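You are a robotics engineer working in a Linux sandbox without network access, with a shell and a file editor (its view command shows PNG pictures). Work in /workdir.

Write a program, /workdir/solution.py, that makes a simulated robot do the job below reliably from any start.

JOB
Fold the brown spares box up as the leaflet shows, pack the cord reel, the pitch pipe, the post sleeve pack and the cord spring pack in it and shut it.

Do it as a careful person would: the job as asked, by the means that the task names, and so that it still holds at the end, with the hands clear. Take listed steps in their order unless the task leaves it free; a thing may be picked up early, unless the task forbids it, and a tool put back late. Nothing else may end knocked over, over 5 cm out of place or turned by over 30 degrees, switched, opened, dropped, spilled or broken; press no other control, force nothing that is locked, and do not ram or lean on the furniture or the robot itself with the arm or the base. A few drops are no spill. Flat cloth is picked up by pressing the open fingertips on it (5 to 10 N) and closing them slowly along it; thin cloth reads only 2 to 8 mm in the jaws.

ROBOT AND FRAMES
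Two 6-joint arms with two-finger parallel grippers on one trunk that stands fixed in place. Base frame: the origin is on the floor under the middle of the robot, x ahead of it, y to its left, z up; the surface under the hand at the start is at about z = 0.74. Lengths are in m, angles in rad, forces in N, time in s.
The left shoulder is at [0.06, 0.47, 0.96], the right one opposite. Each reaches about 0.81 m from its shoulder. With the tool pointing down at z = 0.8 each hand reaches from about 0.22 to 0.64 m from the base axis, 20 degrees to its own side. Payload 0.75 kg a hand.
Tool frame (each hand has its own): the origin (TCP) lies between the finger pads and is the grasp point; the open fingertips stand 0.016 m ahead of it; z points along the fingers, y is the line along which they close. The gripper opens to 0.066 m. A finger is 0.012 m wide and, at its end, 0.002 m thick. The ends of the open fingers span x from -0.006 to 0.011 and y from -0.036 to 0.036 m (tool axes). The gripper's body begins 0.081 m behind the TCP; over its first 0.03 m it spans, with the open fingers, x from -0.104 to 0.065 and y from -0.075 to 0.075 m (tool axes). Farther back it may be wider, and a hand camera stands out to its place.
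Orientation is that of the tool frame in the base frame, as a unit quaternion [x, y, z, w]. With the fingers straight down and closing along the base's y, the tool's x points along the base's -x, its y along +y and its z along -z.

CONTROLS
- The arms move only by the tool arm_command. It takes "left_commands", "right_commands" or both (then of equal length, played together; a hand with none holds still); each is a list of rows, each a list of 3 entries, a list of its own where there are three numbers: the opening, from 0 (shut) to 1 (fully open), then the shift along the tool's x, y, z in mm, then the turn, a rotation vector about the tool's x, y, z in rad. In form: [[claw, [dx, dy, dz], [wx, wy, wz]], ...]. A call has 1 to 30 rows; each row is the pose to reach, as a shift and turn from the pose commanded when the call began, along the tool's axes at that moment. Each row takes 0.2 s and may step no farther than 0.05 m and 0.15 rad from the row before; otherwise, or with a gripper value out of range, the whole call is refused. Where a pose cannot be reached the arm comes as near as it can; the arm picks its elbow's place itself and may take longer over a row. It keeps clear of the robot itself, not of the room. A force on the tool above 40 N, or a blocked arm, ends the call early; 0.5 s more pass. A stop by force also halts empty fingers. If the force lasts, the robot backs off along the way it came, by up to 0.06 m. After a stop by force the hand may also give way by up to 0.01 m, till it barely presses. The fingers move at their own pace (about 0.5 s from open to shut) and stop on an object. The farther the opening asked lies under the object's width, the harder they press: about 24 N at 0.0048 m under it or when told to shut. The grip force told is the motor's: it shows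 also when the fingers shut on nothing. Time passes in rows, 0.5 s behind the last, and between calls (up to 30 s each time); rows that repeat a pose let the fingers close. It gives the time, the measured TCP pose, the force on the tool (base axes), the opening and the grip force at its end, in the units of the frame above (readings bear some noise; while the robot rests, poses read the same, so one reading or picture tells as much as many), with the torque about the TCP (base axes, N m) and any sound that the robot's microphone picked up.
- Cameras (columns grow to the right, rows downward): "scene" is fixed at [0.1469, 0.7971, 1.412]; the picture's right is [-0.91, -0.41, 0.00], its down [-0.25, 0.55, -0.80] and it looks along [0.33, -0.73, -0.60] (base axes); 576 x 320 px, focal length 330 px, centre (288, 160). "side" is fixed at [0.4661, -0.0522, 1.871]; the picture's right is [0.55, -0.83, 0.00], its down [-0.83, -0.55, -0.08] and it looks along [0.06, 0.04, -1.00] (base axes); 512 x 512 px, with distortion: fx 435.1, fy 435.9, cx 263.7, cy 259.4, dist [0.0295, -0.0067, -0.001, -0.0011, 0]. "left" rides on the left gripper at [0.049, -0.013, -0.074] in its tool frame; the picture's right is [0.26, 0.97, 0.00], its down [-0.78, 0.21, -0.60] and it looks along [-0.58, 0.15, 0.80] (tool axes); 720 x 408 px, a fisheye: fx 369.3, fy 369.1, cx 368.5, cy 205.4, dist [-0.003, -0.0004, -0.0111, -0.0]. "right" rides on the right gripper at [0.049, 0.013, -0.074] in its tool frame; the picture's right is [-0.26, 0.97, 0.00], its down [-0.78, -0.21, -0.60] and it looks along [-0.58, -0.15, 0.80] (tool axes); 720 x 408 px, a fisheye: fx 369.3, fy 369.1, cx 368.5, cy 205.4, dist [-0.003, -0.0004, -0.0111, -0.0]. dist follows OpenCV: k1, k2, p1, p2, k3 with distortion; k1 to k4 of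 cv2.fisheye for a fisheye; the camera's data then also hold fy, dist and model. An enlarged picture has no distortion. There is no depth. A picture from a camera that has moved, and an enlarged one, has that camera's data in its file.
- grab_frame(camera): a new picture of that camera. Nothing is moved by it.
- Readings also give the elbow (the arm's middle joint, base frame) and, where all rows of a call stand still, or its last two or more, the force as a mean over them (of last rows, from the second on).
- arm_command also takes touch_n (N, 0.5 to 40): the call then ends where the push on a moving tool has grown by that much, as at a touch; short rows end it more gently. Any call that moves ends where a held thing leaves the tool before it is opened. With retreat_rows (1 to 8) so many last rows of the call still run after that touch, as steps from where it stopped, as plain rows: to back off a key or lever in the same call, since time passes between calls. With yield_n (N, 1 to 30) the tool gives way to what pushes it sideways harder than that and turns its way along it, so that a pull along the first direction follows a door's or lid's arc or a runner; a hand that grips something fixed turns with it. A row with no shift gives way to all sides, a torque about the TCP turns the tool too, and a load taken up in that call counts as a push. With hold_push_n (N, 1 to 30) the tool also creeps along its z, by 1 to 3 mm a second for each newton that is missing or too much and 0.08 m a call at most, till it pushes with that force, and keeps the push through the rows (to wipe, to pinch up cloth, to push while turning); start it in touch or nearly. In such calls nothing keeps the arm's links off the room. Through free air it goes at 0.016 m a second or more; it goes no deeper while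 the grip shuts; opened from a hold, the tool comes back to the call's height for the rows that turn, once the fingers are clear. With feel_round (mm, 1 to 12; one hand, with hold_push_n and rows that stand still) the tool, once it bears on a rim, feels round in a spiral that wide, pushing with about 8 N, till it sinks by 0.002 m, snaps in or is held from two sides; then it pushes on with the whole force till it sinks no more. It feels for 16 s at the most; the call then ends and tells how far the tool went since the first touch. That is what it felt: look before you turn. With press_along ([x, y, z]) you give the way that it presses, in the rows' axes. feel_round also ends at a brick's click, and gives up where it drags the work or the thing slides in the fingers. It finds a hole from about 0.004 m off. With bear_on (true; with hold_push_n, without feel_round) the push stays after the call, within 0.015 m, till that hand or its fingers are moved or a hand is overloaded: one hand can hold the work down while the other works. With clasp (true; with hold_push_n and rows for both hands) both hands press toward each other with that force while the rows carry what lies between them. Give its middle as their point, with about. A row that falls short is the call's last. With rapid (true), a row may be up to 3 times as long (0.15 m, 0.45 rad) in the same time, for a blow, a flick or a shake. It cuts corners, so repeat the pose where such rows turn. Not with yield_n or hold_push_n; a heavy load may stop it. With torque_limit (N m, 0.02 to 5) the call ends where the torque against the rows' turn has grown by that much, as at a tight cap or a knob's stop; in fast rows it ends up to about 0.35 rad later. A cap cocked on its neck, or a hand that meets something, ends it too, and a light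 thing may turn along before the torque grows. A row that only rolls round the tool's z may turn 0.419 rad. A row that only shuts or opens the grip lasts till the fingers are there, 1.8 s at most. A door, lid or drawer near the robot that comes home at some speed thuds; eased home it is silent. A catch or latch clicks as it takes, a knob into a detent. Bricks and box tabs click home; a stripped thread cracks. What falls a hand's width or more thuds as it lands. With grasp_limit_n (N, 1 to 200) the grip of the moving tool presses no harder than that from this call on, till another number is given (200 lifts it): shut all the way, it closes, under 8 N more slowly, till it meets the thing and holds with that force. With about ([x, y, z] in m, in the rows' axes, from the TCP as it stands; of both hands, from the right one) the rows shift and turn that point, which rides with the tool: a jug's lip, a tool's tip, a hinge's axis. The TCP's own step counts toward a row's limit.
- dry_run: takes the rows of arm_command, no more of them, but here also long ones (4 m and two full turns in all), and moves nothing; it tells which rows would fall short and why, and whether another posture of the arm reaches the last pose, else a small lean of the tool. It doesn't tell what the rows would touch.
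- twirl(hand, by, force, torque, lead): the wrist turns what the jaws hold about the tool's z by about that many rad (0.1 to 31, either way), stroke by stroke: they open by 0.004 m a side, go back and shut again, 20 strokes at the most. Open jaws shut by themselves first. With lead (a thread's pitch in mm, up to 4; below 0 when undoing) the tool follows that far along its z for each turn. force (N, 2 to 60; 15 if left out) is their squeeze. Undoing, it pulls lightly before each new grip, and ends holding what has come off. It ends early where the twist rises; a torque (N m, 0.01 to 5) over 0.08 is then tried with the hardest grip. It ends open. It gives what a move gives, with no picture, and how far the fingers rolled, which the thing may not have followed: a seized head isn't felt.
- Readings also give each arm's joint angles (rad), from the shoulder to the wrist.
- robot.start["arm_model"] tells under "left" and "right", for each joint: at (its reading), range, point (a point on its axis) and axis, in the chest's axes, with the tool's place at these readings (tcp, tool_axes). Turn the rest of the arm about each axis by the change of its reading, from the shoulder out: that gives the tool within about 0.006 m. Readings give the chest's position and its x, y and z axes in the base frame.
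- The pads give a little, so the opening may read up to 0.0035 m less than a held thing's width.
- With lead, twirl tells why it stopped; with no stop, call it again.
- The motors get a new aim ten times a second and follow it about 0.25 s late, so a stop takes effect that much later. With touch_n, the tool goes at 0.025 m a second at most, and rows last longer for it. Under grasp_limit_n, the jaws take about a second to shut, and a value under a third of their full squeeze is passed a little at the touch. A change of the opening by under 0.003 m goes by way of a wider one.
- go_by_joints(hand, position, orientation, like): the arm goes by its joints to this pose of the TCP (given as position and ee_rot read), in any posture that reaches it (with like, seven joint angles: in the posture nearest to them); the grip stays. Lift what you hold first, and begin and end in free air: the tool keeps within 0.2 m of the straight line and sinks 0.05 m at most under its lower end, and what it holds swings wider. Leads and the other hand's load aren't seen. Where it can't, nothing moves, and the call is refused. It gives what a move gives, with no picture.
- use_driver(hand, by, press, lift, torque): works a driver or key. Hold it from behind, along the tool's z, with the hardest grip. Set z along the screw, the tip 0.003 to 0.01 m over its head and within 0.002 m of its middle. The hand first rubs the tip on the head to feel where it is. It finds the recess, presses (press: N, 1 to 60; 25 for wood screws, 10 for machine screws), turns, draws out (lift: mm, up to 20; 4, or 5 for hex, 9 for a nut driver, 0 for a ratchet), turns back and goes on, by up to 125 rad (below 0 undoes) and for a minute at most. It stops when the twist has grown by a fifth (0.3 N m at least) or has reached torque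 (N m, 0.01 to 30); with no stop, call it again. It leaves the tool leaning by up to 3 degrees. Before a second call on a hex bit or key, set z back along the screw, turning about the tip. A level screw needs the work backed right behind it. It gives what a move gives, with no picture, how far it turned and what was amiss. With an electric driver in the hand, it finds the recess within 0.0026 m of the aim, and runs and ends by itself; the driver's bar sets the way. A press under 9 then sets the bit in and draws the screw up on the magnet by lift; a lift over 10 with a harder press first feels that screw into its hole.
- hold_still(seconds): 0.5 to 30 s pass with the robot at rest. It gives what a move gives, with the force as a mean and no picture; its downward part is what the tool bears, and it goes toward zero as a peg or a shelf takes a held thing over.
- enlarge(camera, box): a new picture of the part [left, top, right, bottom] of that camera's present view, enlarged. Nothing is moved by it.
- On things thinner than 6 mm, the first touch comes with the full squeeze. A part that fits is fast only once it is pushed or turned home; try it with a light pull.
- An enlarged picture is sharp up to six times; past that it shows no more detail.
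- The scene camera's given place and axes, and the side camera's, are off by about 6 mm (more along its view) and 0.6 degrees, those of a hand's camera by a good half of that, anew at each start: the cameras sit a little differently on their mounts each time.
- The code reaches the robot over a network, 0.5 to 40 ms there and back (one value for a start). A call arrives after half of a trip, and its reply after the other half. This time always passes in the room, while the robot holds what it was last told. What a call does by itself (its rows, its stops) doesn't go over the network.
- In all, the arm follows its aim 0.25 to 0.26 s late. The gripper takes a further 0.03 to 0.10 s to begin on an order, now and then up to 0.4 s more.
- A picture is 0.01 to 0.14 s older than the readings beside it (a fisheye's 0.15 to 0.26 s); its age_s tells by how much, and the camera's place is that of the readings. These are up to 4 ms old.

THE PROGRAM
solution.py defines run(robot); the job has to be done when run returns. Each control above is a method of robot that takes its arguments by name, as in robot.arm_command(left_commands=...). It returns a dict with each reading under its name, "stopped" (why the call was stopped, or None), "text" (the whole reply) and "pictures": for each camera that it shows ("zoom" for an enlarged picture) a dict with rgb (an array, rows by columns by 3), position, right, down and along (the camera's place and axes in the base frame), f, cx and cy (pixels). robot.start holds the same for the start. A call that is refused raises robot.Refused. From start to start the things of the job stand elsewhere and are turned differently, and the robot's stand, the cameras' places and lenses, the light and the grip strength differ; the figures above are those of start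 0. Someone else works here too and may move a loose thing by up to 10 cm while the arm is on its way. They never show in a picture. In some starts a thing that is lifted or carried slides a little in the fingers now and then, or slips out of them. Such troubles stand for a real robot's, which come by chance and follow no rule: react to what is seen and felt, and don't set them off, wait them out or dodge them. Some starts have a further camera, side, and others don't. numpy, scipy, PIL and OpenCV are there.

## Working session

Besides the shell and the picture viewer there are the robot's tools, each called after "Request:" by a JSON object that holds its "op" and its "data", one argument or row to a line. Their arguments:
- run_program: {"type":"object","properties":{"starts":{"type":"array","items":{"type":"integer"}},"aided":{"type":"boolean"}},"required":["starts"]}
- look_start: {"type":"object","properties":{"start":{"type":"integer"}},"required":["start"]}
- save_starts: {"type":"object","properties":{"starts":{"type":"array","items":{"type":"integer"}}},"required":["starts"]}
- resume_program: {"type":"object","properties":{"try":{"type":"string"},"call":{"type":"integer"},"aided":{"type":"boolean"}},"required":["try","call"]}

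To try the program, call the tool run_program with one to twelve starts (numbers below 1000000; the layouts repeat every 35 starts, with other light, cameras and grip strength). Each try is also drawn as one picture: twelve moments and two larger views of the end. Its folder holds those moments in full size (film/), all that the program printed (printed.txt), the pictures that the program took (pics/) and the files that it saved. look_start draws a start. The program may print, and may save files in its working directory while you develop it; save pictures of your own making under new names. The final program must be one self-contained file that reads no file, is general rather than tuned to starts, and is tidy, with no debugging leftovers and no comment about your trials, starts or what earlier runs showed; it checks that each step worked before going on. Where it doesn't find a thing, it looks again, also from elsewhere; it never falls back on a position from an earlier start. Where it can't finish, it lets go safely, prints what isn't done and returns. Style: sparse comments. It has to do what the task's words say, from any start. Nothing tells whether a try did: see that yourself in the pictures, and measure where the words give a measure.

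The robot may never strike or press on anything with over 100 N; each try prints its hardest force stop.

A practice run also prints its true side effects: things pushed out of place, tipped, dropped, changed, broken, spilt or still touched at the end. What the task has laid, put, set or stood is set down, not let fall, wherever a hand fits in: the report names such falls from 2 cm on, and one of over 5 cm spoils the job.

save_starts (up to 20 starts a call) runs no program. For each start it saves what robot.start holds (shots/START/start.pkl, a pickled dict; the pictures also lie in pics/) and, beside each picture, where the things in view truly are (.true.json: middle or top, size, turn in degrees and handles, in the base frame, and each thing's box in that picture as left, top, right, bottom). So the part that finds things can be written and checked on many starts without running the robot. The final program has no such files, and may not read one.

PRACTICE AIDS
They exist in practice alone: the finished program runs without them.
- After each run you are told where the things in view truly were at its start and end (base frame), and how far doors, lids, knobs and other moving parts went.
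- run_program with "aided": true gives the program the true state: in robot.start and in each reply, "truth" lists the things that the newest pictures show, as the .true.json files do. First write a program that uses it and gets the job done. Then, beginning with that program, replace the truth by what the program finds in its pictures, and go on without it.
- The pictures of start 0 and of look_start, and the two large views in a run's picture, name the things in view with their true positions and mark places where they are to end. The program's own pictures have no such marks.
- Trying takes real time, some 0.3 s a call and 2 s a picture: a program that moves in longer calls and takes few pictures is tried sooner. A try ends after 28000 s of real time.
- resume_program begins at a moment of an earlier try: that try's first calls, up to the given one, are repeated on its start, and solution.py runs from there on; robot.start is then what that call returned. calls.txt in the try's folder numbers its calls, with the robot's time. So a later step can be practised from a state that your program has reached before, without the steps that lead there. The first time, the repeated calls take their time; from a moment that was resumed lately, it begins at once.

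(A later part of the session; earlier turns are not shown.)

```bash
cd /workdir; cat src/c_box.py src/d_view.py
```

```text
# ---------------------------------------------------------------- the box

def mirrored(half):
    return half + [(-x, y) for x, y in half[::-1]]


# parent, a point of the crease, the way out from it, and the outline, all in mm on the flat blank
PANELS = {
    'base': (None, None, None, mirrored([(96.5, -86.6), (96.5, 86.6)])),
    'front_wall': ('base', (0, -86.6), (0, -1), mirrored([(97.8, -137.5), (97.8, -86.6)])),
    'wall_top': ('front_wall', (0, -137.5), (0, -1), mirrored([(93.6, -144.3), (93.6, -137.5)])),
    'inner_wall': ('wall_top', (0, -144.3), (0, -1), mirrored([
        (35.8, -193.3), (37.9, -196.1), (68.8, -196.1), (70.8, -193.3), (90.7, -193.3), (93.3, -144.3)])),
    'back_wall': ('base', (0, 86.6), (0, 1), mirrored([(96.5, 86.6), (96.2, 137.5)])),
    'lid': ('back_wall', (0, 137.5), (0, 1), mirrored([(92, 137.5), (92, 300.5)])),
    'flap': ('lid', (0, 300.5), (0, 1), mirrored([(86.6, 300.5), (75, 342.5)])),
}
SIDES = {1: 'far', -1: 'near'}
for _s, _name in SIDES.items():
    for _part, _parent, _crease, _out, _outline in (
            ('side', 'base', (96.5, 0), (1, 0), [(96.5, -83.3), (147.3, -83.3), (147.3, 83.3), (96.5, 83.3)]),
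            ('front_ear', _name + '_side', (0, -83.3), (0, -1),
             [(99.7, -142.3), (135.4, -142.3), (145.3, -122.3), (145.3, -83.3), (99.7, -83.3)]),
            ('back_ear', _name + '_side', (0, 83.3), (0, 1),
             [(99.7, 83.3), (145.3, 83.3), (145.3, 121.5), (135.4, 141.2), (99.7, 141.2)]),
            ('wing', 'lid', (92, 0), (1, 0), [(92, 144), (100.1, 145.2), (109, 151.2), (117.2, 160.5), (126.1, 173.9),
                                              (134.5, 190.6), (134.5, 276.5), (92, 293.3)])):
        PANELS[f'{_name}_{_part}'] = (_parent, A(_crease) * [_s, 1], A(_out) * [_s, 1], (A(_outline) * [_s, 1])[::_s])
INDEX = {name: k for k, name in enumerate(PANELS)}


def borders(step, phase):
    """Points along the borders of all panels: their panels, places and directions."""
    rows = []
    for k, (*_, outline) in enumerate(PANELS.values()):
        corners = A(outline, float)
        for a, b in zip(corners, np.roll(corners, -1, 0)):
            n = int(np.ceil(np.linalg.norm(b - a) / step - phase))
            rows += [(k, *(a + (b - a) * (i + phase) / n), 1.5, *unit(b - a), 0) for i in range(n)]
    rows = A(rows)
    return rows[:, 0].astype(int), rows[:, 1:4], rows[:, 4:]


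CORNERS, EDGES = borders(50, 0), borders(6, 0.5)


class Box:
    """Box axes, in mm: x towards the side that starts far from the robot, y towards the lid, z up from the table.

    The state is x, y and yaw in the base frame, then the angle of each panel's crease in degrees."""

    def __init__(self, state, mirror=None):
        self.state = np.r_[state, np.zeros(3 + len(PANELS) - len(state))]
        self.pose = self.state[:3]
        self.mirror = mirror or (1 if np.cos(state[2]) > 0 else -1)

    def __getitem__(self, panel):
        return self.state[3 + INDEX[panel]]

    def changed(self, by):
        return Box(self.state + by, self.mirror)

    def placed(self, pose):
        return Box(np.r_[pose, self.state[3:]], self.mirror)

    def bent(self, **angles):
        return Box([*self.pose, *(angles.get(name, self[name]) for name in PANELS)], self.mirror)

    def moved_to(self, x, y, turn):
        """At x, with y counted towards the front wall and the far side turned that way by turn."""
        yaw = (0 if self.mirror > 0 else np.pi) - self.mirror * rad(turn)
        return self.placed([x, -self.mirror * y, self.pose[2] + wrap(yaw - self.pose[2])])

    def along(self, x, y, z=0.0):
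        return rot_z(self.pose[2]) @ [self.mirror * x, y, z]

    def at(self, x, y, z=0.0):
        return A([*self.pose[:2], TABLE]) + self.along(x, y, z) * MM

    def local(self, p):
        return (p - self.at(0, 0)) @ rot_z(self.pose[2]) * [self.mirror, 1, 1] / MM

    def leaning(self, heading, lean):
        return leaning(bearing(self.along(np.cos(rad(heading)), np.sin(rad(heading)))), lean)

    @cached_property
    def frames(self):
        """For each panel, the matrix and shift that take points of the flat blank to the base frame."""
        turns, shifts = [rot_z(self.pose[2]) * [self.mirror, 1, 1] * MM], [self.at(0, 0)]
        for name, (parent, crease, out, _) in list(PANELS.items())[1:]:
            M, shift = turns[INDEX[parent]], shifts[INDEX[parent]]
            turn, crease = rot(A([out[1], -out[0], 0]) * rad(self[name])), A([*crease, 1.5])
            turns.append(M @ turn)
            shifts.append(shift + M @ (crease - turn @ crease))
        return A(turns), A(shifts)

    def points(self, panels, places):
        return np.einsum('...ij,...j->...i', self.frames[0][panels], places) + self.frames[1][panels]

    def on(self, panel, x, y, z=1.5):
        return self.points(INDEX[panel], A([x, y, z], float))

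    def way(self, panel, x, y, z=0.0):
        return unit(self.frames[0][INDEX[panel]] @ [x, y, z])

    def outlines(self):
        return self.points(*CORNERS[:2])


def painted(outlines, shape):
    """The mask of all panels, from their outlines in pixels."""
    mask = np.zeros(shape, np.uint8)
    for corners in np.split(np.round(outlines * 16).astype(np.int32), np.flatnonzero(np.diff(CORNERS[0])) + 1):
        cv2.fillPoly(mask, [corners], 1, shift=4)
    return mask


# ---------------------------------------------------------------- seeing

COARSE = 3


class View:
    """A picture with its camera. Colours are counted from that of the green table."""

    def __init__(self, picture, name, arm, errors):
        self.name, self.arm, self.data = name, arm, picture
        u, _, vt = np.linalg.svd(np.column_stack([picture['right'], picture['down'], picture['along']]))
        self.mount = A(picture['position'], float), u @ vt
        if arm is not None:
            self.motors, self.load = arm.motors.copy(), arm.load(arm.motors)
            p, R = arm.chain(self.motors)[:2]
            self.mount = R.T @ (self.mount[0] - p), R.T @ self.mount[1]
        self.place(errors)

        image = picture['rgb'].astype(np.float32)
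        soft = cv2.GaussianBlur(image, (0, 0), 1.0) + 3
        warm, yellow, bright = np.log(soft[..., 0] / soft[..., 1]), np.log(soft[..., 1] / soft[..., 2]), soft.max(2)
        green = (warm < -0.14) & (yellow > 0.06) & (bright > 55)
        usual = [np.median(c[green]) for c in (warm, yellow, bright)] if green.mean() > 0.01 else [-0.25, 0.21, 130]
        self.warm, self.yellow, self.bright = warm - usual[0], yellow - usual[1], bright / usual[2]
        self.table = (self.warm < 0.13) & (np.abs(self.yellow) < 0.17) & (self.bright > 0.42) & (self.bright < 1.5)
        self.card = (self.warm > 0.27) & (self.warm < 0.75) & (self.yellow > 0.02) & (self.yellow < 0.45) & (self.bright > 0.5)
        self.pale = (self.bright > 1.15) & (self.yellow < 0) & (self.warm < 0.33)
        self.plain, self.shade = self.table | (self.warm > 0.27), np.log(self.bright)
        self.tan = cv2.GaussianBlur(2 * image[..., 0] - image[..., 1] * np.exp(usual[0] + 0.2), (0, 0), 0.6) / usual[2]
        votes = self.card.astype(np.float32) - (self.table | self.pale)
        self.votes = cv2.resize(votes, None, fx=1 / COARSE, fy=1 / COARSE, interpolation=cv2.INTER_AREA)

    def pose_with(self, errors):
        if self.arm is None:
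            return self.mount[0] + errors[:3], rot(errors[3:]) @ self.mount[1]
        p, R = self.arm.chain(self.motors + self.arm.offset(self.motors, errors, self.load))[:2]
        return p + R @ (self.mount[0] + errors[10:13]), R @ rot(errors[13:16]) @ self.mount[1]

    def place(self, errors):
        self.p, self.R = self.pose_with(errors)

    def project(self, points, pose=None):
        p, R = pose or (self.p, self.R)
        v, d = (points - p) @ R, self.data
        r = np.hypot(v[..., 0], v[..., 1]) + 1e-12
        t = np.minimum(np.arctan2(r, v[..., 2]), 1.35)
        scale = (t * np.polyval([*d['dist'][::-1], 1], t * t) if d.get('model') == 'fisheye' else np.tan(t)) / r
        return np.stack([d['f'] * v[..., 0] * scale + d['cx'], d.get('fy', d['f']) * v[..., 1] * scale + d['cy']], -1)

    def covered(self, box):
        """The coarse votes under the box's silhouette: 1 for card, -1 for what is plainly something else."""
        mask = painted((self.project(box.outlines()) - (COARSE - 1) / 2) / COARSE, self.votes.shape)
        return self.votes[mask > 0]

    def pixel(self, p):
        return np.linalg.norm(p - self.p) / self.data['f']


def sample(image, uv, order=0):
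    return map_coordinates(image, [uv[..., 1], uv[..., 0]], order=order)


def climb(score, x, steps, halvings):
    best = score(x)
    for _ in range(halvings):
        better = True
        while better:
            better = False
            for step in (*steps, *-steps):
                while (new := score(x + step)) > best:
                    best, x, better = new, x + step, True
        steps = steps / 2
    return x, best


def gauss_newton(residuals, x, spread, scale):
    """Robust fit; spread is the standard deviation of a zero-mean prior on x."""
    for _ in range(2):
        r = residuals(x)
        J = np.column_stack([(residuals(x + d) - r) / 1e-5 for d in np.eye(len(x)) * 1e-5])
        w = 1 / (1 + (r / scale) ** 2) / scale ** 2
        x = x - np.linalg.solve(J.T @ (J * w[:, None]) + np.diag(1 / spread ** 2), J.T @ (w * r) + x / spread ** 2)
    return x


class Edges:
    """Where a view shows the step from card to table, sought across the expected silhouette."""

    def __init__(self, view, box, reach):
        panels, places, along = EDGES
        points = box.points(panels, places)
        sight = view.p - points
        facing = np.sum(box.frames[0][panels, :, 2] * sight, 1) / np.linalg.norm(sight, axis=1) / MM
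        places = places + np.sign(facing)[:, None] * Z * 1.5
        uv, ahead, outside = (view.project(box.points(panels, places + d)) for d in (0, along, np.cross(along, Z)))
        n = (ahead - uv)[:, ::-1] * [1, -1] / (np.linalg.norm(ahead - uv, axis=1)[:, None] + 1e-9)
        n *= np.sign(np.sum(n * (outside - uv), 1))[:, None]
        mask = painted(view.project(box.outlines()), view.card.shape)
        free = np.flatnonzero((np.abs(facing) > 0.12) & (sample(mask, uv + 4 * n) + sample(mask, uv + 8 * n) == 0))

        s = np.arange(-reach - 8, reach + 8.1, 0.5)
        line = uv[free, None] + n[free, None] * s[None, :, None]
        card, table, tan = sample(view.card, line), sample(view.table, line), sample(view.tan, line, 1)
        k = np.arange(16, len(s) - 16)
        drop = tan[:, k - 2] - tan[:, k + 2]
        likely = drop * (card[:, k - 6] & table[:, k + 14])
        best = likely.argmax(1)
        i = np.flatnonzero((likely.max(1) > 0.12) & (best > 0) & (best < len(k) - 1))
        a, b, c = (drop[i, best[i] + d] for d in (-1, 0, 1))
        shift = s[k][best[i]] + np.clip(0.25 * (a - c) / (a - 2 * b + c - 1e-9), -0.5, 0.5)
        i = free[i]
        self.view, self.panels, self.places, self.n = view, panels[i], places[i], n[i]
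        self.uv = uv[i] + n[i] * shift[:, None]

    def misses(self, box, pose=None, shift=0):
        return np.sum((self.view.project(box.points(self.panels, self.places), pose) + shift - self.uv) * self.n, 1)


ARM_SPREAD = A([0.015] * 3 + [0.03] * 3 + [0.002, 0.003, 0.005, 0.005] + [0.003] * 3 + [0.007] * 3)
SPREADS = {'left': ARM_SPREAD, 'right': ARM_SPREAD, 'scene': A([0.008] * 3 + [0.01] * 3)}


def calibrate(views, box, errors, reaches):
    """Fits the flat blank's place and the errors of joints and cameras to its outline in all views."""
    spread = np.concatenate([[0.05, 0.05, 0.2], *SPREADS.values()])
    ends = np.cumsum([3, *map(len, SPREADS.values())])
    part = {name: slice(a, b) for name, a, b in zip(SPREADS, ends, ends[1:])}
    x = np.concatenate([np.zeros(3), *(errors[name] for name in SPREADS)])

    def residuals(x):
        moved = box.placed(box.pose + x[:3])
        return np.concatenate([e.misses(moved, e.view.pose_with(x[part[e.view.name]])) for e in edges])

    for reach in reaches:
        edges = [Edges(v, box.placed(box.pose + x[:3]), reach) for v in views]
        x = gauss_newton(residuals, x, spread, max(1.0, reach / 5))
        for v in views:
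            v.place(x[part[v.name]])
    return box.placed(box.pose + x[:3]), {name: x[part[name]] for name in SPREADS}, np.abs(residuals(x))


def past_fingers(views):
    """The pixels of a hand's camera that its open fingers leave free, from views of different places."""
    hidden = np.mean([~v.table & (v.bright < 0.6) for v in views], 0) > 0.8
    return cv2.dilate(hidden.astype(np.uint8), np.ones((9, 9))) == 0


def overlap(views, box):
    return sum(v.covered(box).sum() * ((v.p[2] - TABLE) / v.data['f']) ** 2 for v in views)


def misfit(views, box):
    """The share of the silhouette that shows the table rather than card."""
    votes = np.concatenate([v.covered(box) for v in views])
    return (np.sum(votes < -0.9) + 20) / (np.sum(np.abs(votes) > 0.9) + 20)


def roughly(views, box, loose=()):
    """Moves the box and its loose creases till it covers the most card and the least table."""
    def score(b):
        if not all(-70 * ('ear' in name or name == 'flap') - 3 <= b[name] <= 125 for name in loose):
            return -np.inf
        return overlap(views, b) - 1e-6 * np.abs(b.state - expected)[3:].sum()

    expected, one = box.state, np.eye(len(box.state))
    steps = [one[0] * 0.012, one[1] * 0.012, one[2] * 0.05]
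    box = box.changed(climb(lambda by: score(box.changed(by)), 0 * one[0], A(steps), 2)[0])
    for name in loose:
        k = 3 + INDEX[name]
        box = max([box] + [box.bent(**{name: a}) for a in range(-60, 121, 10)], key=score)
        steps += [one[k] * 8] + [(one[k] - one[3 + INDEX[child]]) * 8 for child in loose if PANELS[child][0] == name]
    return box.changed(climb(lambda by: score(box.changed(by)), 0 * one[0], A(steps), 3)[0])


def exactly(views, box, loose=()):
    """Fits the box to the edges; each view may sit a pixel off."""
    creases = [6.0 if name in loose else 1.0 if abs(box[name]) > 2 else 1e-3 for name in PANELS]
    spread, n = np.r_[0.01, 0.01, 0.05, creases, [0.6] * 2 * len(views)], len(box.state)
    x = np.zeros(len(spread))

    def residuals(x):
        moved = box.changed(x[:n])
        return np.concatenate([e.misses(moved, shift=shift) for e, shift in zip(edges, x[n:].reshape(-1, 2))])

    for reach in 10, 6, 4:
        edges = [Edges(v, box.changed(x[:n]), reach) for v in views]
        x = gauss_newton(residuals, x, spread, max(1.0, reach / 4))
    return box.changed(x[:n] * [1, 1, 1, *(name in loose for name in PANELS)]), np.abs(residuals(x))


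def contrast(views, box, name):
    """How plainly the views show a standing panel's free edges, also in front of other card."""
    panels, places, along = EDGES
    own = (panels == INDEX[name]) & ((places[:, :2] - PANELS[name][1]) @ PANELS[name][2] > 5)
    piece = np.r_[0, np.cumsum(np.abs(np.diff(along[own], axis=0)).sum(1) > 0.6)]
    points, ahead = (box.points(INDEX[name], places[own] + d) for d in (0, along[own]))
    total = 0
    for v in views:
        uv, pixel = v.project(points), v.pixel(points[0])
        n = (v.project(ahead) - uv)[:, ::-1] * [1, -1]
        length, r = np.linalg.norm(n, axis=1) + 1e-9, 1.5 + 0.0015 / pixel
        n /= length[:, None]
        clear = np.all([sample(v.plain, uv + n * s) for s in (r + 2, -r - 2)], 0)
        weight = (points[:, 2] > TABLE + 0.008) * clear * length * pixel / MM
        for image in v.shade, v.warm:
            step = np.clip(sample(image, uv + n * r, 1) - sample(image, uv - n * r, 1), -0.4, 0.4)
            total += np.abs(np.bincount(piece, weight * step)).sum()
    return total


def plainest(views, box, name, expected):
    """The angle at which a panel's edges are best seen."""
    angles = np.arange(-70.0 if name.endswith('_ear') else 20.0, 126, 2)
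    scores = A([contrast(views, box.bent(**{name: a}), name) for a in angles])
    return angles[np.argmax(scores / (1 + 0.4 * np.tanh(((angles - expected) / 30) ** 2)))]


CELL = 0.004
GRID = np.stack(np.meshgrid(np.arange(0.1, 0.9, CELL), np.arange(-0.76, 0.76, CELL), [TABLE], indexing='ij'), -1)[:, :, 0]


def from_above(views, shows, height=0.0):
    """Which cells of the table any view shows as asked."""
    return np.any([sample(shows(v), v.project(GRID + Z * height)) for v in views], 0)


def cells(points):
    return np.round((A(points) - GRID[0, 0])[..., 1::-1] / CELL).astype(np.int32)


def ring(inner, outer):
    r = np.hypot(*np.mgrid[-14:15, -14:15]) * CELL
    kernel = (r >= inner) & (r < outer)
    return lambda mask: cv2.filter2D(mask.astype(np.float32), -1, kernel / kernel.sum(), borderType=cv2.BORDER_CONSTANT)


def find_box(views, box):
    """Looks for a box of this shape all over the table."""
    card = from_above(views, lambda v: v.card) & ~from_above(views, lambda v: v.table | v.pale)
    card = cv2.blur((card & (GRID[..., 0] < 0.7)).astype(np.float32), (51, 51))
    middle = GRID[card >= 0.9 * card.max()].mean(0)
    tries = [Box(np.r_[0, 0, yaw, box.state[3:]]) for yaw in rad(np.arange(5, 360, 20))]
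    tries = [b.placed([*(middle - b.outlines().mean(0))[:2], b.pose[2]]) for b in tries]
    score = partial(overlap, views)
    tries = [roughly(views, b) for mirror in (1, -1) for b in sorted((b for b in tries if b.mirror == mirror), key=score)[-2:]]
    return max(tries, key=score)


class Item:
    def __init__(self, name, size, colour):
        self.name, self.size, self.colour = name, A(size) * MM, colour
        self.round = size[0] == size[1]
        self.p, self.yaw, self.packed = None, 0.0, False

    def corners(self, x, y, yaw):
        turns = np.arange(20) * np.pi / 10
        outline = np.c_[np.cos(turns), np.sin(turns)] if self.round else A([[1, 1], [-1, 1], [-1, -1], [1, -1]])
        return A([[(*corner, z) for corner in outline / 2] for z in (0.1, 1)]) * self.size @ rot_z(yaw).T + [x, y, TABLE]

    def votes(self, view):
        """For each pixel, 1 where it may show the thing, -1 where it shows something else, else 0."""
        other = np.any([view.table, view.card] + [COLOURS[c](view) for c in COLOURS if c not in (self.colour, 'black')], 0)
        if view.arm is None and self.colour == 'black':
            return -1.0 * other
        votes = np.where(COLOURS[self.colour](view), 1.0, np.where(other, -1.0, view.pale * 0.5))
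        return votes * view.arm.sight if view.arm else votes

    def find(self, views):
        """Looks for its colour with something else all round, then fits its shape."""
        radius, score, votes = self.size[0] / 2, 0, [self.votes(v) for v in views]
        for v, vote in zip(views, votes):
            vote = sample(vote, v.project(GRID + Z * self.size[2]))
            inside = ring(0, 0.85 * self.size[1] / 2 + 0.002 * (not self.round))
            share, around = inside(vote), ring(radius + 0.008, radius + 0.02)(vote < 0)
            own = np.minimum(1, inside(vote == 1) / (0.6 if self.round else 0.2))
            score += np.where(share > 0, share * own * around ** 2, share / 4)
        self.score = score.max()
        if score.max() < 0.2:
            return False
        p = GRID[np.unravel_index(score.argmax(), score.shape)]
        patches = []
        for v, vote in zip(views, votes):
            u, w = v.project(p + Z * self.size[2]).astype(int)
            half = int(0.07 / v.pixel(p))
            if 0 < u < vote.shape[1] and 0 < w < vote.shape[0]:
                part = np.s_[max(w - half, 0):w + half, max(u - half, 0):u + half]
                patches.append((v, vote[part], [part[1].start, part[0].start]))

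        def covered(x):
            total, corners = 0, self.corners(*x)
            for v, votes, origin in patches:
                uv = np.round((v.project(corners) - origin) * 16).astype(np.int32)
                for outline in cv2.convexHull(uv.reshape(-1, 2)), uv[1]:
                    total += np.sum(votes * cv2.fillConvexPoly(np.zeros(votes.shape, np.uint8), outline, 1, shift=4))
            return total

        seeds = [A([*p[:2], yaw]) for yaw in ([0] if self.round else rad(np.arange(0, 180, 20)))]
        x = max(seeds, key=covered)
        steps = [rot_z(x[2] + a)[:, 0] * 0.004 for a in rad([0, 90, 45, 135])] + [Z * 0.14] * (not self.round)
        x = climb(covered, x, A(steps), 4)[0]
        self.p, self.yaw = A([*x[:2], TABLE]), x[2]
        return True


COLOURS = {
    'black': lambda v: (v.bright < 1.15) & (v.warm > 0.1) & (v.warm < 0.4) & (np.abs(v.yellow + 0.18) < 0.2) & ~v.table,
    'red': lambda v: (v.warm > 0.8) | (v.warm > 0.45) & (v.yellow < -0.05),
    'yellow': lambda v: (v.yellow > 0.45) & (v.warm > 0.15) & (v.warm < 0.6) & (v.bright > 0.6),
    'blue': lambda v: (v.yellow < -0.4) & (v.warm < 0.1) & (v.bright > 0.45),
}
ITEMS = [('cord reel', (50, 50, 22), 'black'), ('pitch pipe', (53, 53, 18), 'red'),
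         ('post sleeve pack', (70, 42, 20), 'yellow'), ('cord spring pack', (62, 36, 18), 'blue')]
```

```bash
cd /workdir; cat src/e_fold.py
```

```text
# ---------------------------------------------------------------- folding

def ear_name(side, end):
    return f'{SIDES[side]}_{"back" if end > 0 else "front"}_ear'


def easier_roll(arm, path):
    """Of the two ways to hold the jaws, the sign that leaves the wrist more room along path(sign)."""
    def strain(sign):
        joints = [arm.solve(g.p, g.R) for g in path(sign)]
        if any(q is None for q in joints) or np.abs(np.diff(joints, axis=0)).max(initial=0) > 2.5:
            return 9
        return max(abs(q[5]) for q in joints)
    return min((1, -1), key=strain)


def tip_extent(R, way):
    return 0.006 * abs(way @ R[:, 0]) + 0.002 * abs(way @ R[:, 1])


def touching_with(R, way, p):
    """Where the tip is when its corner that is foremost along way is at p."""
    return p - R[:, :2] @ (np.sign(way @ R[:, :2]) * [0.006, 0.0015])


def standing(p, R):
    """Where the tip is when its lowest corner is at p."""
    return p + Z * tip_extent(R, Z)


def reaching(arm, points):
    """A nearly upright hand that reaches all the points."""
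    way = np.mean(points, 0) - arm.shoulder
    for roll, lean in product((0, 45, -45, 90, -90, 135, -135), sorted(range(-20, 50, 5), key=lambda lean: abs(lean - 11))):
        R = leaning(bearing(way), lean, roll)
        if all(arm.easy(p + Z * up, R) is not None for p in points for up in (0, 0.12)):
            return R
    raise Failed(f'the {arm.name} hand does not reach {points[0].round(3)}')


class Hook:
    """A hand whose fingers close across a crease. Places are those of the outer finger's pad, from the crease."""

    def __init__(self, arm, crease, out, slant, lean, length):
        self.arm, self.crease, self.out, self.slant = arm, crease, out, slant
        self.roll = {}
        for self.sign in (1, -1):
            self.lean(lean)
            q = arm.solve(self.at(length, 0).p, self.R)
            self.roll[self.sign] = 9 if q is None else abs(q[5])
        self.sign = min(self.roll, key=self.roll.get)
        self.lean(lean)

    def lean(self, degrees):
        self.R = rot(cross(self.out, Z) * -rad(degrees)) @ frame(self.slant - Z, self.out * self.sign)

    def at(self, outward, up, opening=66, force=None):
        pad = standing(self.crease + (self.out * outward + Z * up) * MM, self.R)
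        return Goal(pad - self.R[:, 1] * self.sign * opening * MM / 2, self.R, opening / 66, force)

    def measured(self):
        p, R = self.arm.pose
        pad = p + R[:, 1] * self.sign * self.arm.width / 2 - Z * tip_extent(R, Z) - self.crease
        return pad @ self.out / MM, pad[2] / MM


class Folder:
    """The moves that fold the box. Each begins and ends with the hands free."""

    def __init__(self, robot):
        self.rig, self.box = Rig(robot), None

    @property
    def front(self):
        return self.rig.right if self.box.mirror > 0 else self.rig.left

    @property
    def back(self):
        return self.rig.left if self.box.mirror > 0 else self.rig.right

    def approach(self, goals, height=0.1):
        """Brings the hands close, then makes sure that the box has stayed where it was."""
        self.rig.travel(goals, height)
        self.rig.settle(*goals)
        if not self.rig.sees(self.box, goals):
            raise Failed('the box has moved')

    def reaches(self, step):
        rig, box = self.rig, self.box
        self.rig = Rehearsal(rig)
        try:
            step()
            return True
        except Failed:
            return False
        finally:
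            self.rig, self.box = rig, box

    def drag(self, to):
        """Draws the blank over the table under two fingertips."""
        box, rig = self.box, self.rig
        spots = {self.front: (0, -20), self.back: (0, 240)}
        turns = {a: reaching(a, [box.at(*s, 3), to.at(*s, 3)]) for a, s in spots.items()}

        pull = {a: unit(to.at(*s) - box.at(*s)) * 2.5 for a, s in spots.items()}
        far = max(np.linalg.norm(to.at(*s) - box.at(*s)) for s in spots.values())

        def on(share):
            b = box.changed((to.state - box.state) * share)
            return {a: [Goal(standing(b.at(*s, 3), turns[a]), force=pull[a] * (share > 0) - Z * 4.5)] for a, s in spots.items()}

        self.approach({a: Goal(box.at(*s, 20), turns[a], 0) for a, s in spots.items()})
        rig.move(on(0), speed=0.05, wait=1)
        self.note('pressed', self.front, None)
        self.note('pressed', self.back)
        for gone in [d for d in (0.006, 0.016, *np.arange(0.035, far, 0.03)) if d < far - 0.004] + [far, far]:
            rig.move(on(gone / far), speed=0.05)
            self.note('dragged', self.front, None)
            self.note('dragged', self.back, None)
            for a in spots:
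                pull[a] += np.clip((a.aim[0] - a.pose[0]) * [500, 500, 0], -2.5, 2.5)
        rig.rise(*spots)
        self.box = to

    def hold(self, arm, spot, heading, lean):
        """The goal above the spot where a hand will hold the card down."""
        self.holder, self.spot = arm, self.box.at(*spot, 3)
        return {arm: Goal(self.spot + Z * 0.015, self.box.leaning(heading, lean), 0)}

    def bear(self, force=10, against=0):
        return [Goal(standing(self.spot, self.holder.aim[1]), force=against - Z * force)]

    def start_side(self, side):
        """Pinches a back ear across its width, one finger in the slit, and turns the side up enough to leave a gap."""
        box, rig, arm = self.box, self.rig, self.back
        hook = Hook(arm, box.at(side * 96.5, 109), box.along(side, 0), box.along(0, -0.45 - 0.25 * side), 6.5, 50)
        self.approach({arm: hook.at(55, 12, 52), **self.hold(self.front, (side * 55, -45), 90, 35)})
        rig.move({arm: [hook.at(55, 0, 45.8, -Z)], self.holder: self.bear(0) + self.bear(9)}, speed=0.03, wait=1, grasp_limit_n=30)
        self.note('down', arm, None)
        rig.move({arm: [hook.at(48, 0, 45.8, -Z - hook.out * 5)]}, speed=0.03, wait=1)
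        self.note('edge', arm, None)
        hook.lean(-1)
        rig.move({arm: [hook.at(48.5, 0, 45.8, -Z * 3 - hook.out * 2)]}, speed=0.03, wait=1)
        self.note('level', arm, None)
        hook.lean(0)
        held = hook.at(48.8, 0, 45.6)
        rig.go(arm, held.p, held.R, 39 / 66, -Z * 2, wait=3)
        self.note('shut', arm, None)
        if not rig.holds(arm, 42, 48):
            rig.go(arm, grip=48.5 / 66, force=0 * Z, wait=2, grasp_limit_n=200)
            raise Failed('the finger did not find the slit')

        def rolled(degrees, opening):
            at, turn = box.at(side * 96.5, 0, 1.5), rot(cross(hook.out, Z) * rad(degrees))
            return Goal(at + turn @ (held.p - at), turn @ held.R, opening / 66, 0 * Z)

        rig.move({arm: [rolled(5, 39)]}, speed=0.02)
        rig.move({arm: [rolled(17, 39), rolled(29, 39)]}, speed=0.05, wait=5)
        self.note('rolled', arm)
        rig.move({arm: [rolled(20, 39), rolled(11, 39)]}, speed=0.06)
        rig.move({arm: [rolled(11, 48.5)]}, wait=2, grasp_limit_n=200)
        rig.go(arm, arm.aim[0] + Z * 0.015, speed=0.05)
        rig.rise(*rig.arms)
        self.box = box.bent(**{SIDES[side] + '_side': 8})

    def fold_side(self, side):
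        """Hooks a side that stands a little off the table and lays it over, while the other hand holds the card down."""
        box, rig, name, length = self.box, self.rig, SIDES[side] + '_side', 50.8
        if side > 0:
            arm, y, slant, holding = self.front, -55, 0.5, self.hold(self.back, (-30, 0), -90, 40)
        else:
            arm, y, slant, holding = self.back, 25, -0.2, self.hold(self.front, (40, -40), 90, 40)
        top, force, seconds = (160, 7, 6) if box[name] < 60 else (166, 10, 9)
        hook = Hook(arm, box.at(side * 96.5, y), box.along(side, 0), box.along(0, slant), 10, length)
        self.approach({arm: hook.at(length + 7, 20), **holding})

        def behind(angle, r, force):
            c, s = np.cos(rad(angle)), np.sin(rad(angle))
            return hook.at(r * c + 1.5 * s, r * s + 1.5 - 1.5 * c, force=force * (Z * c - hook.out * s))

        push = -hook.out * 5
        path = [hook.at(length + 7, 1.5), hook.at(length - 1, 1.5, force=push)]
        rig.move({arm: path, self.holder: self.bear(0) + self.bear(13, -push / 2)}, speed=0.04)
        path = [hook.at(length * np.cos(rad(a)) - 1, length * np.sin(rad(a)) - low, force=push + Z) for a, low in ((20, 7), (35, 8), (50, 10))]
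        rig.move({arm: path}, speed=0.04)
        self.note('50', arm)
        path = [behind(angle, length - 12, 4) for angle in range(70, top, 15)] + [behind(top, length - 12, force)]
        rig.move({arm: path, self.holder: self.bear(13, -push / 2) * 4 + self.bear(10)}, speed=0.06, wait=int(seconds * 5))
        self.note('top', arm)
        rig.move({arm: [behind(angle, length - 10, 0) for angle in (140, 120, 100, 75)]}, speed=0.1)
        rig.rise(*rig.arms)
        self.box = box.bent(**{name: 88})

    def fold_ear(self, side, end):
        """Turns an ear round its corner and pinches it towards its wall."""
        box, rig = self.box, self.rig
        arm, name = self.back if end > 0 else self.front, ear_name(side, end)
        holding = self.hold(self.front, (0, -15), 90, 22) if end > 0 else self.hold(self.back, (0, 45), -90, 38)
        hook = Hook(arm, box.at(side * 96.5, end * 83.3), box.along(side, 0), box.along(0, -end * (0.65 + 0.15 * end)), 0, 0)

        def goals(*places):
            path = [hook.at(outer, 8, opening) for outer, _, opening in places]
            return [Goal(g.p + box.along(0, end * place[1]) * MM, g.R, g.grip) for g, place in zip(path, places)]

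        fresh, start = box[name] < 60, min(44, 33 - 36 * np.tan(rad(box[name])))
        self.approach({arm: goals((start, 36, 66) if fresh else (8, 62, 50))[0], **holding})
        rig.move({self.holder: self.bear(0) + self.bear(11)}, speed=0.05)
        if fresh:
            rig.move({arm: goals((min(0, start), 42, 66), (-25, 36, 66), (-40, 18, 66), (-42, -7, 66))}, speed=0.06, wait=2)
            self.note('105', arm)
            rig.move({arm: goals((-40, 62, 66), (8, 62, 50))}, speed=0.1)
            self.note('back', arm)
        rig.move({arm: goals((8, 0, 48), (6, -15, 40), (4, -28, 32), (2, -36, 24 if fresh else 20))}, speed=0.06, wait=26)
        self.note('pinch', arm)
        rig.move({arm: goals((5, -25, 36), (8, 0, 48), (8, 30, 48))}, speed=0.1)
        rig.rise(*rig.arms)
        self.box = box.bent(**{name: 88})

    def roll_front(self, x=55):
        """Lifts the tray by a side to get under the front panel, then raises it and rolls the inner wall over the ears."""
        box, rig, arm = self.box, self.rig, self.front
        hook = Hook(arm, box.at(x, -86.6), box.along(0, -1), 0 * Z, 45, 107)
        wall = Hook(self.back, box.at(96.5, 35), box.along(1, 0), box.along(0, -0.8), 0, 0)

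        def way(degrees):
            return A([np.cos(rad(degrees)), np.sin(rad(degrees))])

        def inner(wall, top, roll, s):
            return A([0, 1.5]) + 50.9 * way(wall) + 6.8 * way(wall + top) + s * way(wall + roll) + 1.5 * way(wall + roll - 90)

        def behind(wall, top, roll, opening):
            tip = inner(wall, top, roll, 49) - 12 * way(max(wall + roll, 66))
            return hook.at(*(tip - opening * way(135)), opening)

        def astride(top, roll, lean, s):
            tip, across = inner(90, top, roll, s), way(-lean)
            corner = A([1.5, 53.5]) - tip
            opening = max((1.5 - tip[0]) / across[0], corner @ across - 0.08 * corner @ way(90 - lean))
            hook.lean(lean)
            return hook.at(*(tip + across * opening), opening, -Z * 3)

        self.approach({arm: hook.at(122, 12, 0), self.back: wall.at(15, 28, 30)})
        rig.move({self.back: [wall.at(1.5, 28, 0)]}, wait=3)
        rig.move({self.back: [wall.at(1.5, 62, 0)]}, speed=0.05, wait=1)
        rig.move({arm: [hook.at(116, 7, 0), hook.at(100, 7, 0)]}, speed=0.05)
        self.note('under', arm)
        rig.move({arm: [behind(13, 4, 6, 0), behind(20, 6, 10, 0)], self.back: [wall.at(1.5, 40, 0), wall.at(1.5, 28, 0, -Z * 4)]}, speed=0.04)
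        rig.move({arm: [behind(34, 9, 16, 0), behind(50, 10, 17, 0), behind(70, 10, 17, 20), behind(90, 10, 17, 40)]}, speed=0.05)
        self.note(17, arm)
        rig.move({arm: [behind(90, 35, 45, 52), behind(90, 62, 72, 60)]}, speed=0.05)
        self.note(72, arm)
        for top, roll, lean, s in (85, 96, 32, 40), (96, 120, 18, 43), (96, 140, 5, 45), (96, 155, -2, 46):
            rig.move({arm: [astride(top, roll, lean, s)]}, speed=0.05)
            self.note(roll, arm)
        hook.lean(-5)
        rig.move({arm: [hook.at(1.5, 11, 27, 0 * Z)]}, speed=0.05)
        hook.lean(3)
        rig.move({arm: [Goal(grip=0), Goal(hook.at(1.5, 11, 10).p, hook.R)]}, speed=0.03, wait=2)
        self.note('squeezed', arm)
        for k in range(3):
            rig.move({arm: [Goal()]}, wait=3)
            self.note('more', arm)
            if rig.holds(arm, 0, 10.5):
                break
        hook.lean(-6)
        rig.move({arm: [Goal(R=hook.R), Goal(force=-Z * 6)]}, speed=0.03, wait=2)
        self.note('rocked', arm)
        rig.move({arm: [hook.at(8, 14, 24, 0 * Z)], self.back: [wall.at(12, 28, 24, 0 * Z)]}, wait=3)
        self.note('open', arm)
        rig.rise(*rig.arms)
        self.box = box.bent(**{name: 90 for name in PANELS if 'front' in name or name.endswith(('side', 'top', 'inner_wall'))})

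    def press_tabs(self):
        box, rig, arm = self.box, self.rig, self.front
        top = box.at(0, -81, 54)
        hook = Hook(arm, top, box.along(1, 0), 0 * Z, 0, 0)
        self.approach({arm: Goal(top + Z * 0.012, hook.R, 0.6)})
        for force in 6, 12, 18:
            rig.move({arm: [Goal(top, force=-Z * force)]}, speed=0.04, wait=3)
            self.note(f'press {force}', arm)
            if rig.clicks > 1:
                break
        rig.rise(arm)

    def side_grasp(self, box, sign):
        R = frame(box.along(0, 0.5, -1), box.along(sign, 0))
        return Goal(standing(box.at(96.5, -36, 26), R), R, 0, 0 * Z)

    def take_side(self, later=()):
        """The front hand takes the far side between its jaws, pointing to the lid, and bears down on it."""
        rig, arm = self.rig, self.front
        sign = easier_roll(arm, lambda sign: [self.side_grasp(b, sign) for b in (self.box, *later)])
        grasp = self.side_grasp(self.box, sign)
        self.approach({arm: Goal(grasp.p, grasp.R, 0.55)})
        rig.move({arm: [grasp]}, wait=3)
        self.note('side taken', arm)
        if not rig.holds(arm, 1, 6):
            raise Failed('the side is not between the jaws')
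        rig.go(arm, force=-Z * 5, speed=0.05)
        return sign

    def leave_side(self):
        self.rig.go(self.front, force=0 * Z, speed=0.05)
        self.rig.go(self.front, grip=0.45, wait=3)
        self.rig.rise(self.front)

    def slide(self, to):
        """Moves the tray over the table by its far side."""
        way = [self.box.changed((to.state - self.box.state) * share) for share in np.linspace(0, 1, 7)]
        sign = self.take_side(way)
        self.rig.move({self.front: [self.side_grasp(b, sign) for b in way]}, speed=0.08, wait=1, carrying=True)
        self.box = to
        self.leave_side()

    def raise_lid(self, x=58):
        """Tips the tray to get a finger under the flap, then pushes the lid over till the back wall stands."""
        box, rig, arm = self.box, self.rig, self.back
        hook = Hook(arm, box.at(x, 86.6), box.along(0, 1), 0 * Z, 45, 256)

        def tipped(degrees, force=0):
            edge, turn = box.at(-98, 0), rot(cross(box.along(1, 0), Z) * rad(degrees))
            return Goal(edge + turn @ (grasp.p - edge), turn @ grasp.R, force=-Z * force)

        def behind(wall, lid, y, lean, clear=0):
            hook.lean(lean)
            return Goal(box.bent(back_wall=wall, lid=lid).on('lid', x, y, -3 - clear), hook.R, 0, 0 * Z)

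        grasp = self.side_grasp(box, self.take_side())
        rig.travel({arm: hook.at(272, 22, 0)})
        rig.move({self.front: [tipped(8), tipped(16)]}, speed=0.06, wait=1)
        self.note('tipped', self.front, pic=True)
        rig.move({arm: [hook.at(246, 20, 0), hook.at(241, 42, 0)]}, speed=0.06)
        rig.move({arm: [behind(10, 6, 329, 45, 12), behind(18, 12, 329, 45, 8)], self.front: [tipped(8), tipped(0, 5)]}, speed=0.06)
        self.note('under', arm, pic=True)
        stages = [behind(28, 19, 326, 45, 3), behind(40, 29, 324, 48), behind(51, 38, 325, 52), behind(61, 46, 327, 55)]
        rig.move({arm: stages}, speed=0.1, wait=30)
        self.note('steep', arm, shape=box.bent(back_wall=61, lid=46))
        rig.move({arm: stages[-2::-1] + [behind(20, 14, 326, 45), behind(20, 14, 365, 45)]})
        self.note('rest', arm, pic=True, shape=box.bent(back_wall=26, lid=21))
        rig.move({arm: [hook.at(235, 20, 0), hook.at(60, 18, 0)]}, speed=0.1)
        self.note('low', arm, pic=True, shape=box.bent(back_wall=40, lid=35))
        rig.move({arm: [behind(48, 0, 120, 45), behind(62, 0, 125, 45), behind(77, 0, 127, 45), behind(91, 0, 128, 45), Goal(force=box.along(0, -8))]},
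                 speed=0.05, wait=35)
        self.note('holder', self.front)
        self.note('up', arm, pic=True, shape=box.bent(back_wall=90, lid=27, flap=3))
        rig.move({arm: [behind(70, 0, 127, 45), hook.at(45, 28, 0), hook.at(130, 40, 0), hook.at(190, 150, 0), hook.at(190, 270, 0)]})
        self.note('rest', arm, pic=True, shape=box.bent(back_wall=52, lid=25))
        self.box = box.bent(back_wall=43, lid=30)
        self.leave_side()

    def bend(self, panel, spot, pointing, stages, seconds, rest, away, slack=0):
        """Pinches a panel of the raised lid and turns it about its crease through the stages (hinge angles)."""
        box, rig, arm = self.box, self.rig, self.back

        def holding(b, sign, grip=0, back=0):
            R = frame(b.way(panel, *pointing), b.way(panel, 0, 0, sign))
            return Goal(b.on(panel, *spot) - R[:, 2] * back * MM, R, grip)

        shapes = [box.bent(**stage) for stage in stages if stage[panel] > box[panel] + 5]
        sign = easier_roll(arm, lambda sign: [holding(b, sign) for b in [box] + shapes])
        ready = holding(box, sign, 1, 75)
        self.take_side()
        rig.swing({arm: Goal(ready.p + Z * 0.055 + box.along(0, 0.06), ready.R, 1)})
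        rig.move({arm: [ready, holding(box, sign, 1)]})
        self.note('before', arm, shape=box)
        rig.move({arm: [Goal(grip=0)]}, wait=4)
        self.note('pinched', arm)
        if not rig.holds(arm, 1, 12):
            raise Failed('the card is not between the jaws')
        rig.move({arm: [holding(b, sign) for b in shapes]}, speed=0.08, wait=int(seconds * 5))
        self.note('bent', arm, pic=True, shape=shapes[-1])
        self.box = box.bent(**{panel: rest})
        back = [holding(b, sign) for b in shapes[-2::-1] if b[panel] > rest + 10]
        eased = holding(self.box.bent(lid=box['lid'] - slack), sign)
        rig.move({arm: back + [eased]}, speed=0.1)
        rig.move({arm: [Goal(grip=0.5)]}, wait=2)
        rig.move({arm: [Goal(holding(self.box, sign, back=back_off).p) for back_off in (0, away)]})
        self.note('free', arm, shape=self.box)
        rig.rise(arm, height=0.28)
        self.leave_side()

    def bend_wing(self, side):
        wing = SIDES[side] + '_wing'
        self.bend(wing, (side * 125, 263), (-side * 0.5, -1), [{wing: a} for a in (25, 50, 75, 95, 115, 135, 147, 158)], 8, 92, 70)

    def bend_flap(self):
        wall, lid = self.box['back_wall'], self.box['lid']
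        stages = [dict(flap=a, back_wall=wall - low * 0.1, lid=lid - low * 0.9) for a, low in ((25, 4), (50, 10), (75, 17), (97, 23), (118, 29))]
        self.bend('flap', (-40, 316), (0.5, -1), stages, 4, 65, 42, 20)

    def lower_lid(self):
        """Pushes the lid over close to its crease, so that the back wall stands before the wings pass the ears."""
        box, rig = self.box, self.rig
        stop = Hook(self.front, box.at(0, -88), box.along(0, -1), 0 * Z, 52, 0)
        push = Hook(self.back, box.at(0, 88), box.along(0, 1), 0 * Z, 50, 0)

        def pushing(wall, lid, up, force):
            shape = box.bent(back_wall=wall, lid=lid)
            return Goal(shape.on('lid', 0, 137.5 + up, 0), push.R, 0, shape.way('lid', 0, 0, 1) * force)

        rig.swing({self.back: push.at(220, 250, 0)})
        self.approach({self.front: stop.at(12, 30, 0), self.back: push.at(170, 45, 0)})
        rig.move({self.front: [stop.at(2, 30, 0)], self.back: [push.at(65, 45, 0)]}, speed=0.1)
        self.note('behind', self.back, pic=True, shape=box)
        for wall, lid, up, force in (52, 32, 17, 1), (68, 37, 17, 2), (85, 41, 17, 3), (90, 45, 18, 4), (90, 54, 25, 4), (90, 62, 34, 3.5):
            rig.move({self.back: [pushing(wall, lid, up, force)], self.front: [Goal(force=box.along(0, 0.7 * force))]}, speed=0.05)
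            self.note(f'{wall} {lid}', self.back, shape=box.bent(back_wall=wall, lid=lid))
        self.note('stop', self.front, pic=True)
        self.box = box.bent(back_wall=90, lid=62)

    def tuck_flap(self):
        """One jaw takes the lid over while the other turns the flap in; the second hand backs the box."""
        box, rig, arm = self.box, self.rig, self.front
        tuck = Hook(arm, box.at(0, -88), box.along(0, -1), 0 * Z, 15, 0)
        stop = Hook(self.back, box.at(0, 88), box.along(0, 1), 0 * Z, 50, 0)

        def on_lid(lid, behind, lean, opening, force):
            _, y, z = box.local(box.bent(lid=lid).on('lid', 0, 300.5 - behind, 0))
            tuck.lean(lean)
            return tuck.at(opening * np.cos(rad(lean)) - 88 - y, z - opening * np.sin(rad(lean)), opening, force)

        def astride(lid, flap, push=0, down=0):
            lean = max(6, lid - 63)
            across, deep = 37 * np.cos(rad(lean + 90 - lid)), 37 * np.sin(rad(lean + 90 - lid))
            ahead = ((deep - 1.5) * np.cos(rad(flap)) + 1.5) / np.sin(rad(flap))
            return on_lid(lid, across - ahead, lean, 37, box.along(0, push, -down))

        rig.move({arm: [Goal(force=0 * Z), tuck.at(45, 40, 0), tuck.at(40, 170, 37), on_lid(48, 14, 6, 37, 0 * Z)]})
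        rig.move({arm: [on_lid(51, 14, 6, 37, 0 * Z)]}, speed=0.06)
        rig.settle(arm, within=0.002)
        self.note('above', arm, pic=True, shape=box)
        rig.move({arm: [on_lid(60, 15, 6, 37, 0 * Z), astride(69, 55, 0, 0.5)]}, speed=0.06)
        self.note('caught', arm, pic=True)
        rig.move({self.back: [stop.at(-20, 85, 0, 0 * Z), stop.at(14, 62, 0), stop.at(10, 45, 0), stop.at(-1, 45, 0)]}, speed=0.08)
        self.note('backed', self.back)
        for lid, flap, force in (70, 85, 2.5), (70, 106, 4.5), (75, 108, 4.5), (80.5, 104, 4):
            rig.move({arm: [astride(lid, flap, force, 1)], self.back: [Goal(force=box.along(0, -force))]}, speed=0.04)
            self.note(f'{lid} {flap}', arm)
        rig.make_up(arm, -Z)
        self.note('deep', arm, pic=True)
        self.note('stop', self.back)
        down = -arm.force[2]
        rig.move({arm: [astride(80.5, 88, 0, down)], self.back: [Goal(force=0 * Z)]}, speed=0.02)
        self.note('eased', arm, pic=True)
        self.note('stop', self.back)
        rig.move({arm: [on_lid(83, 30, 0, 37, -Z * down)]}, speed=0.03)
        self.note('turned', arm, pic=True)
        rig.move({arm: [on_lid(90.5, 33, -5, 37, -Z * (down + 1))]}, speed=0.03)
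        rig.make_up(arm, -Z)
        rig.move({arm: [Goal()]}, wait=40)
        self.note('pressed', arm, pic=True)
        rig.move({arm: [on_lid(80, 33, -5, 37, 0 * Z)], self.back: [stop.at(12, 46, 0)]}, speed=0.04)
        self.note('free', arm, pic=True)
        rig.rise(*rig.arms, height=0.12)
        self.box = box.bent(back_wall=89, lid=91, flap=88)
```

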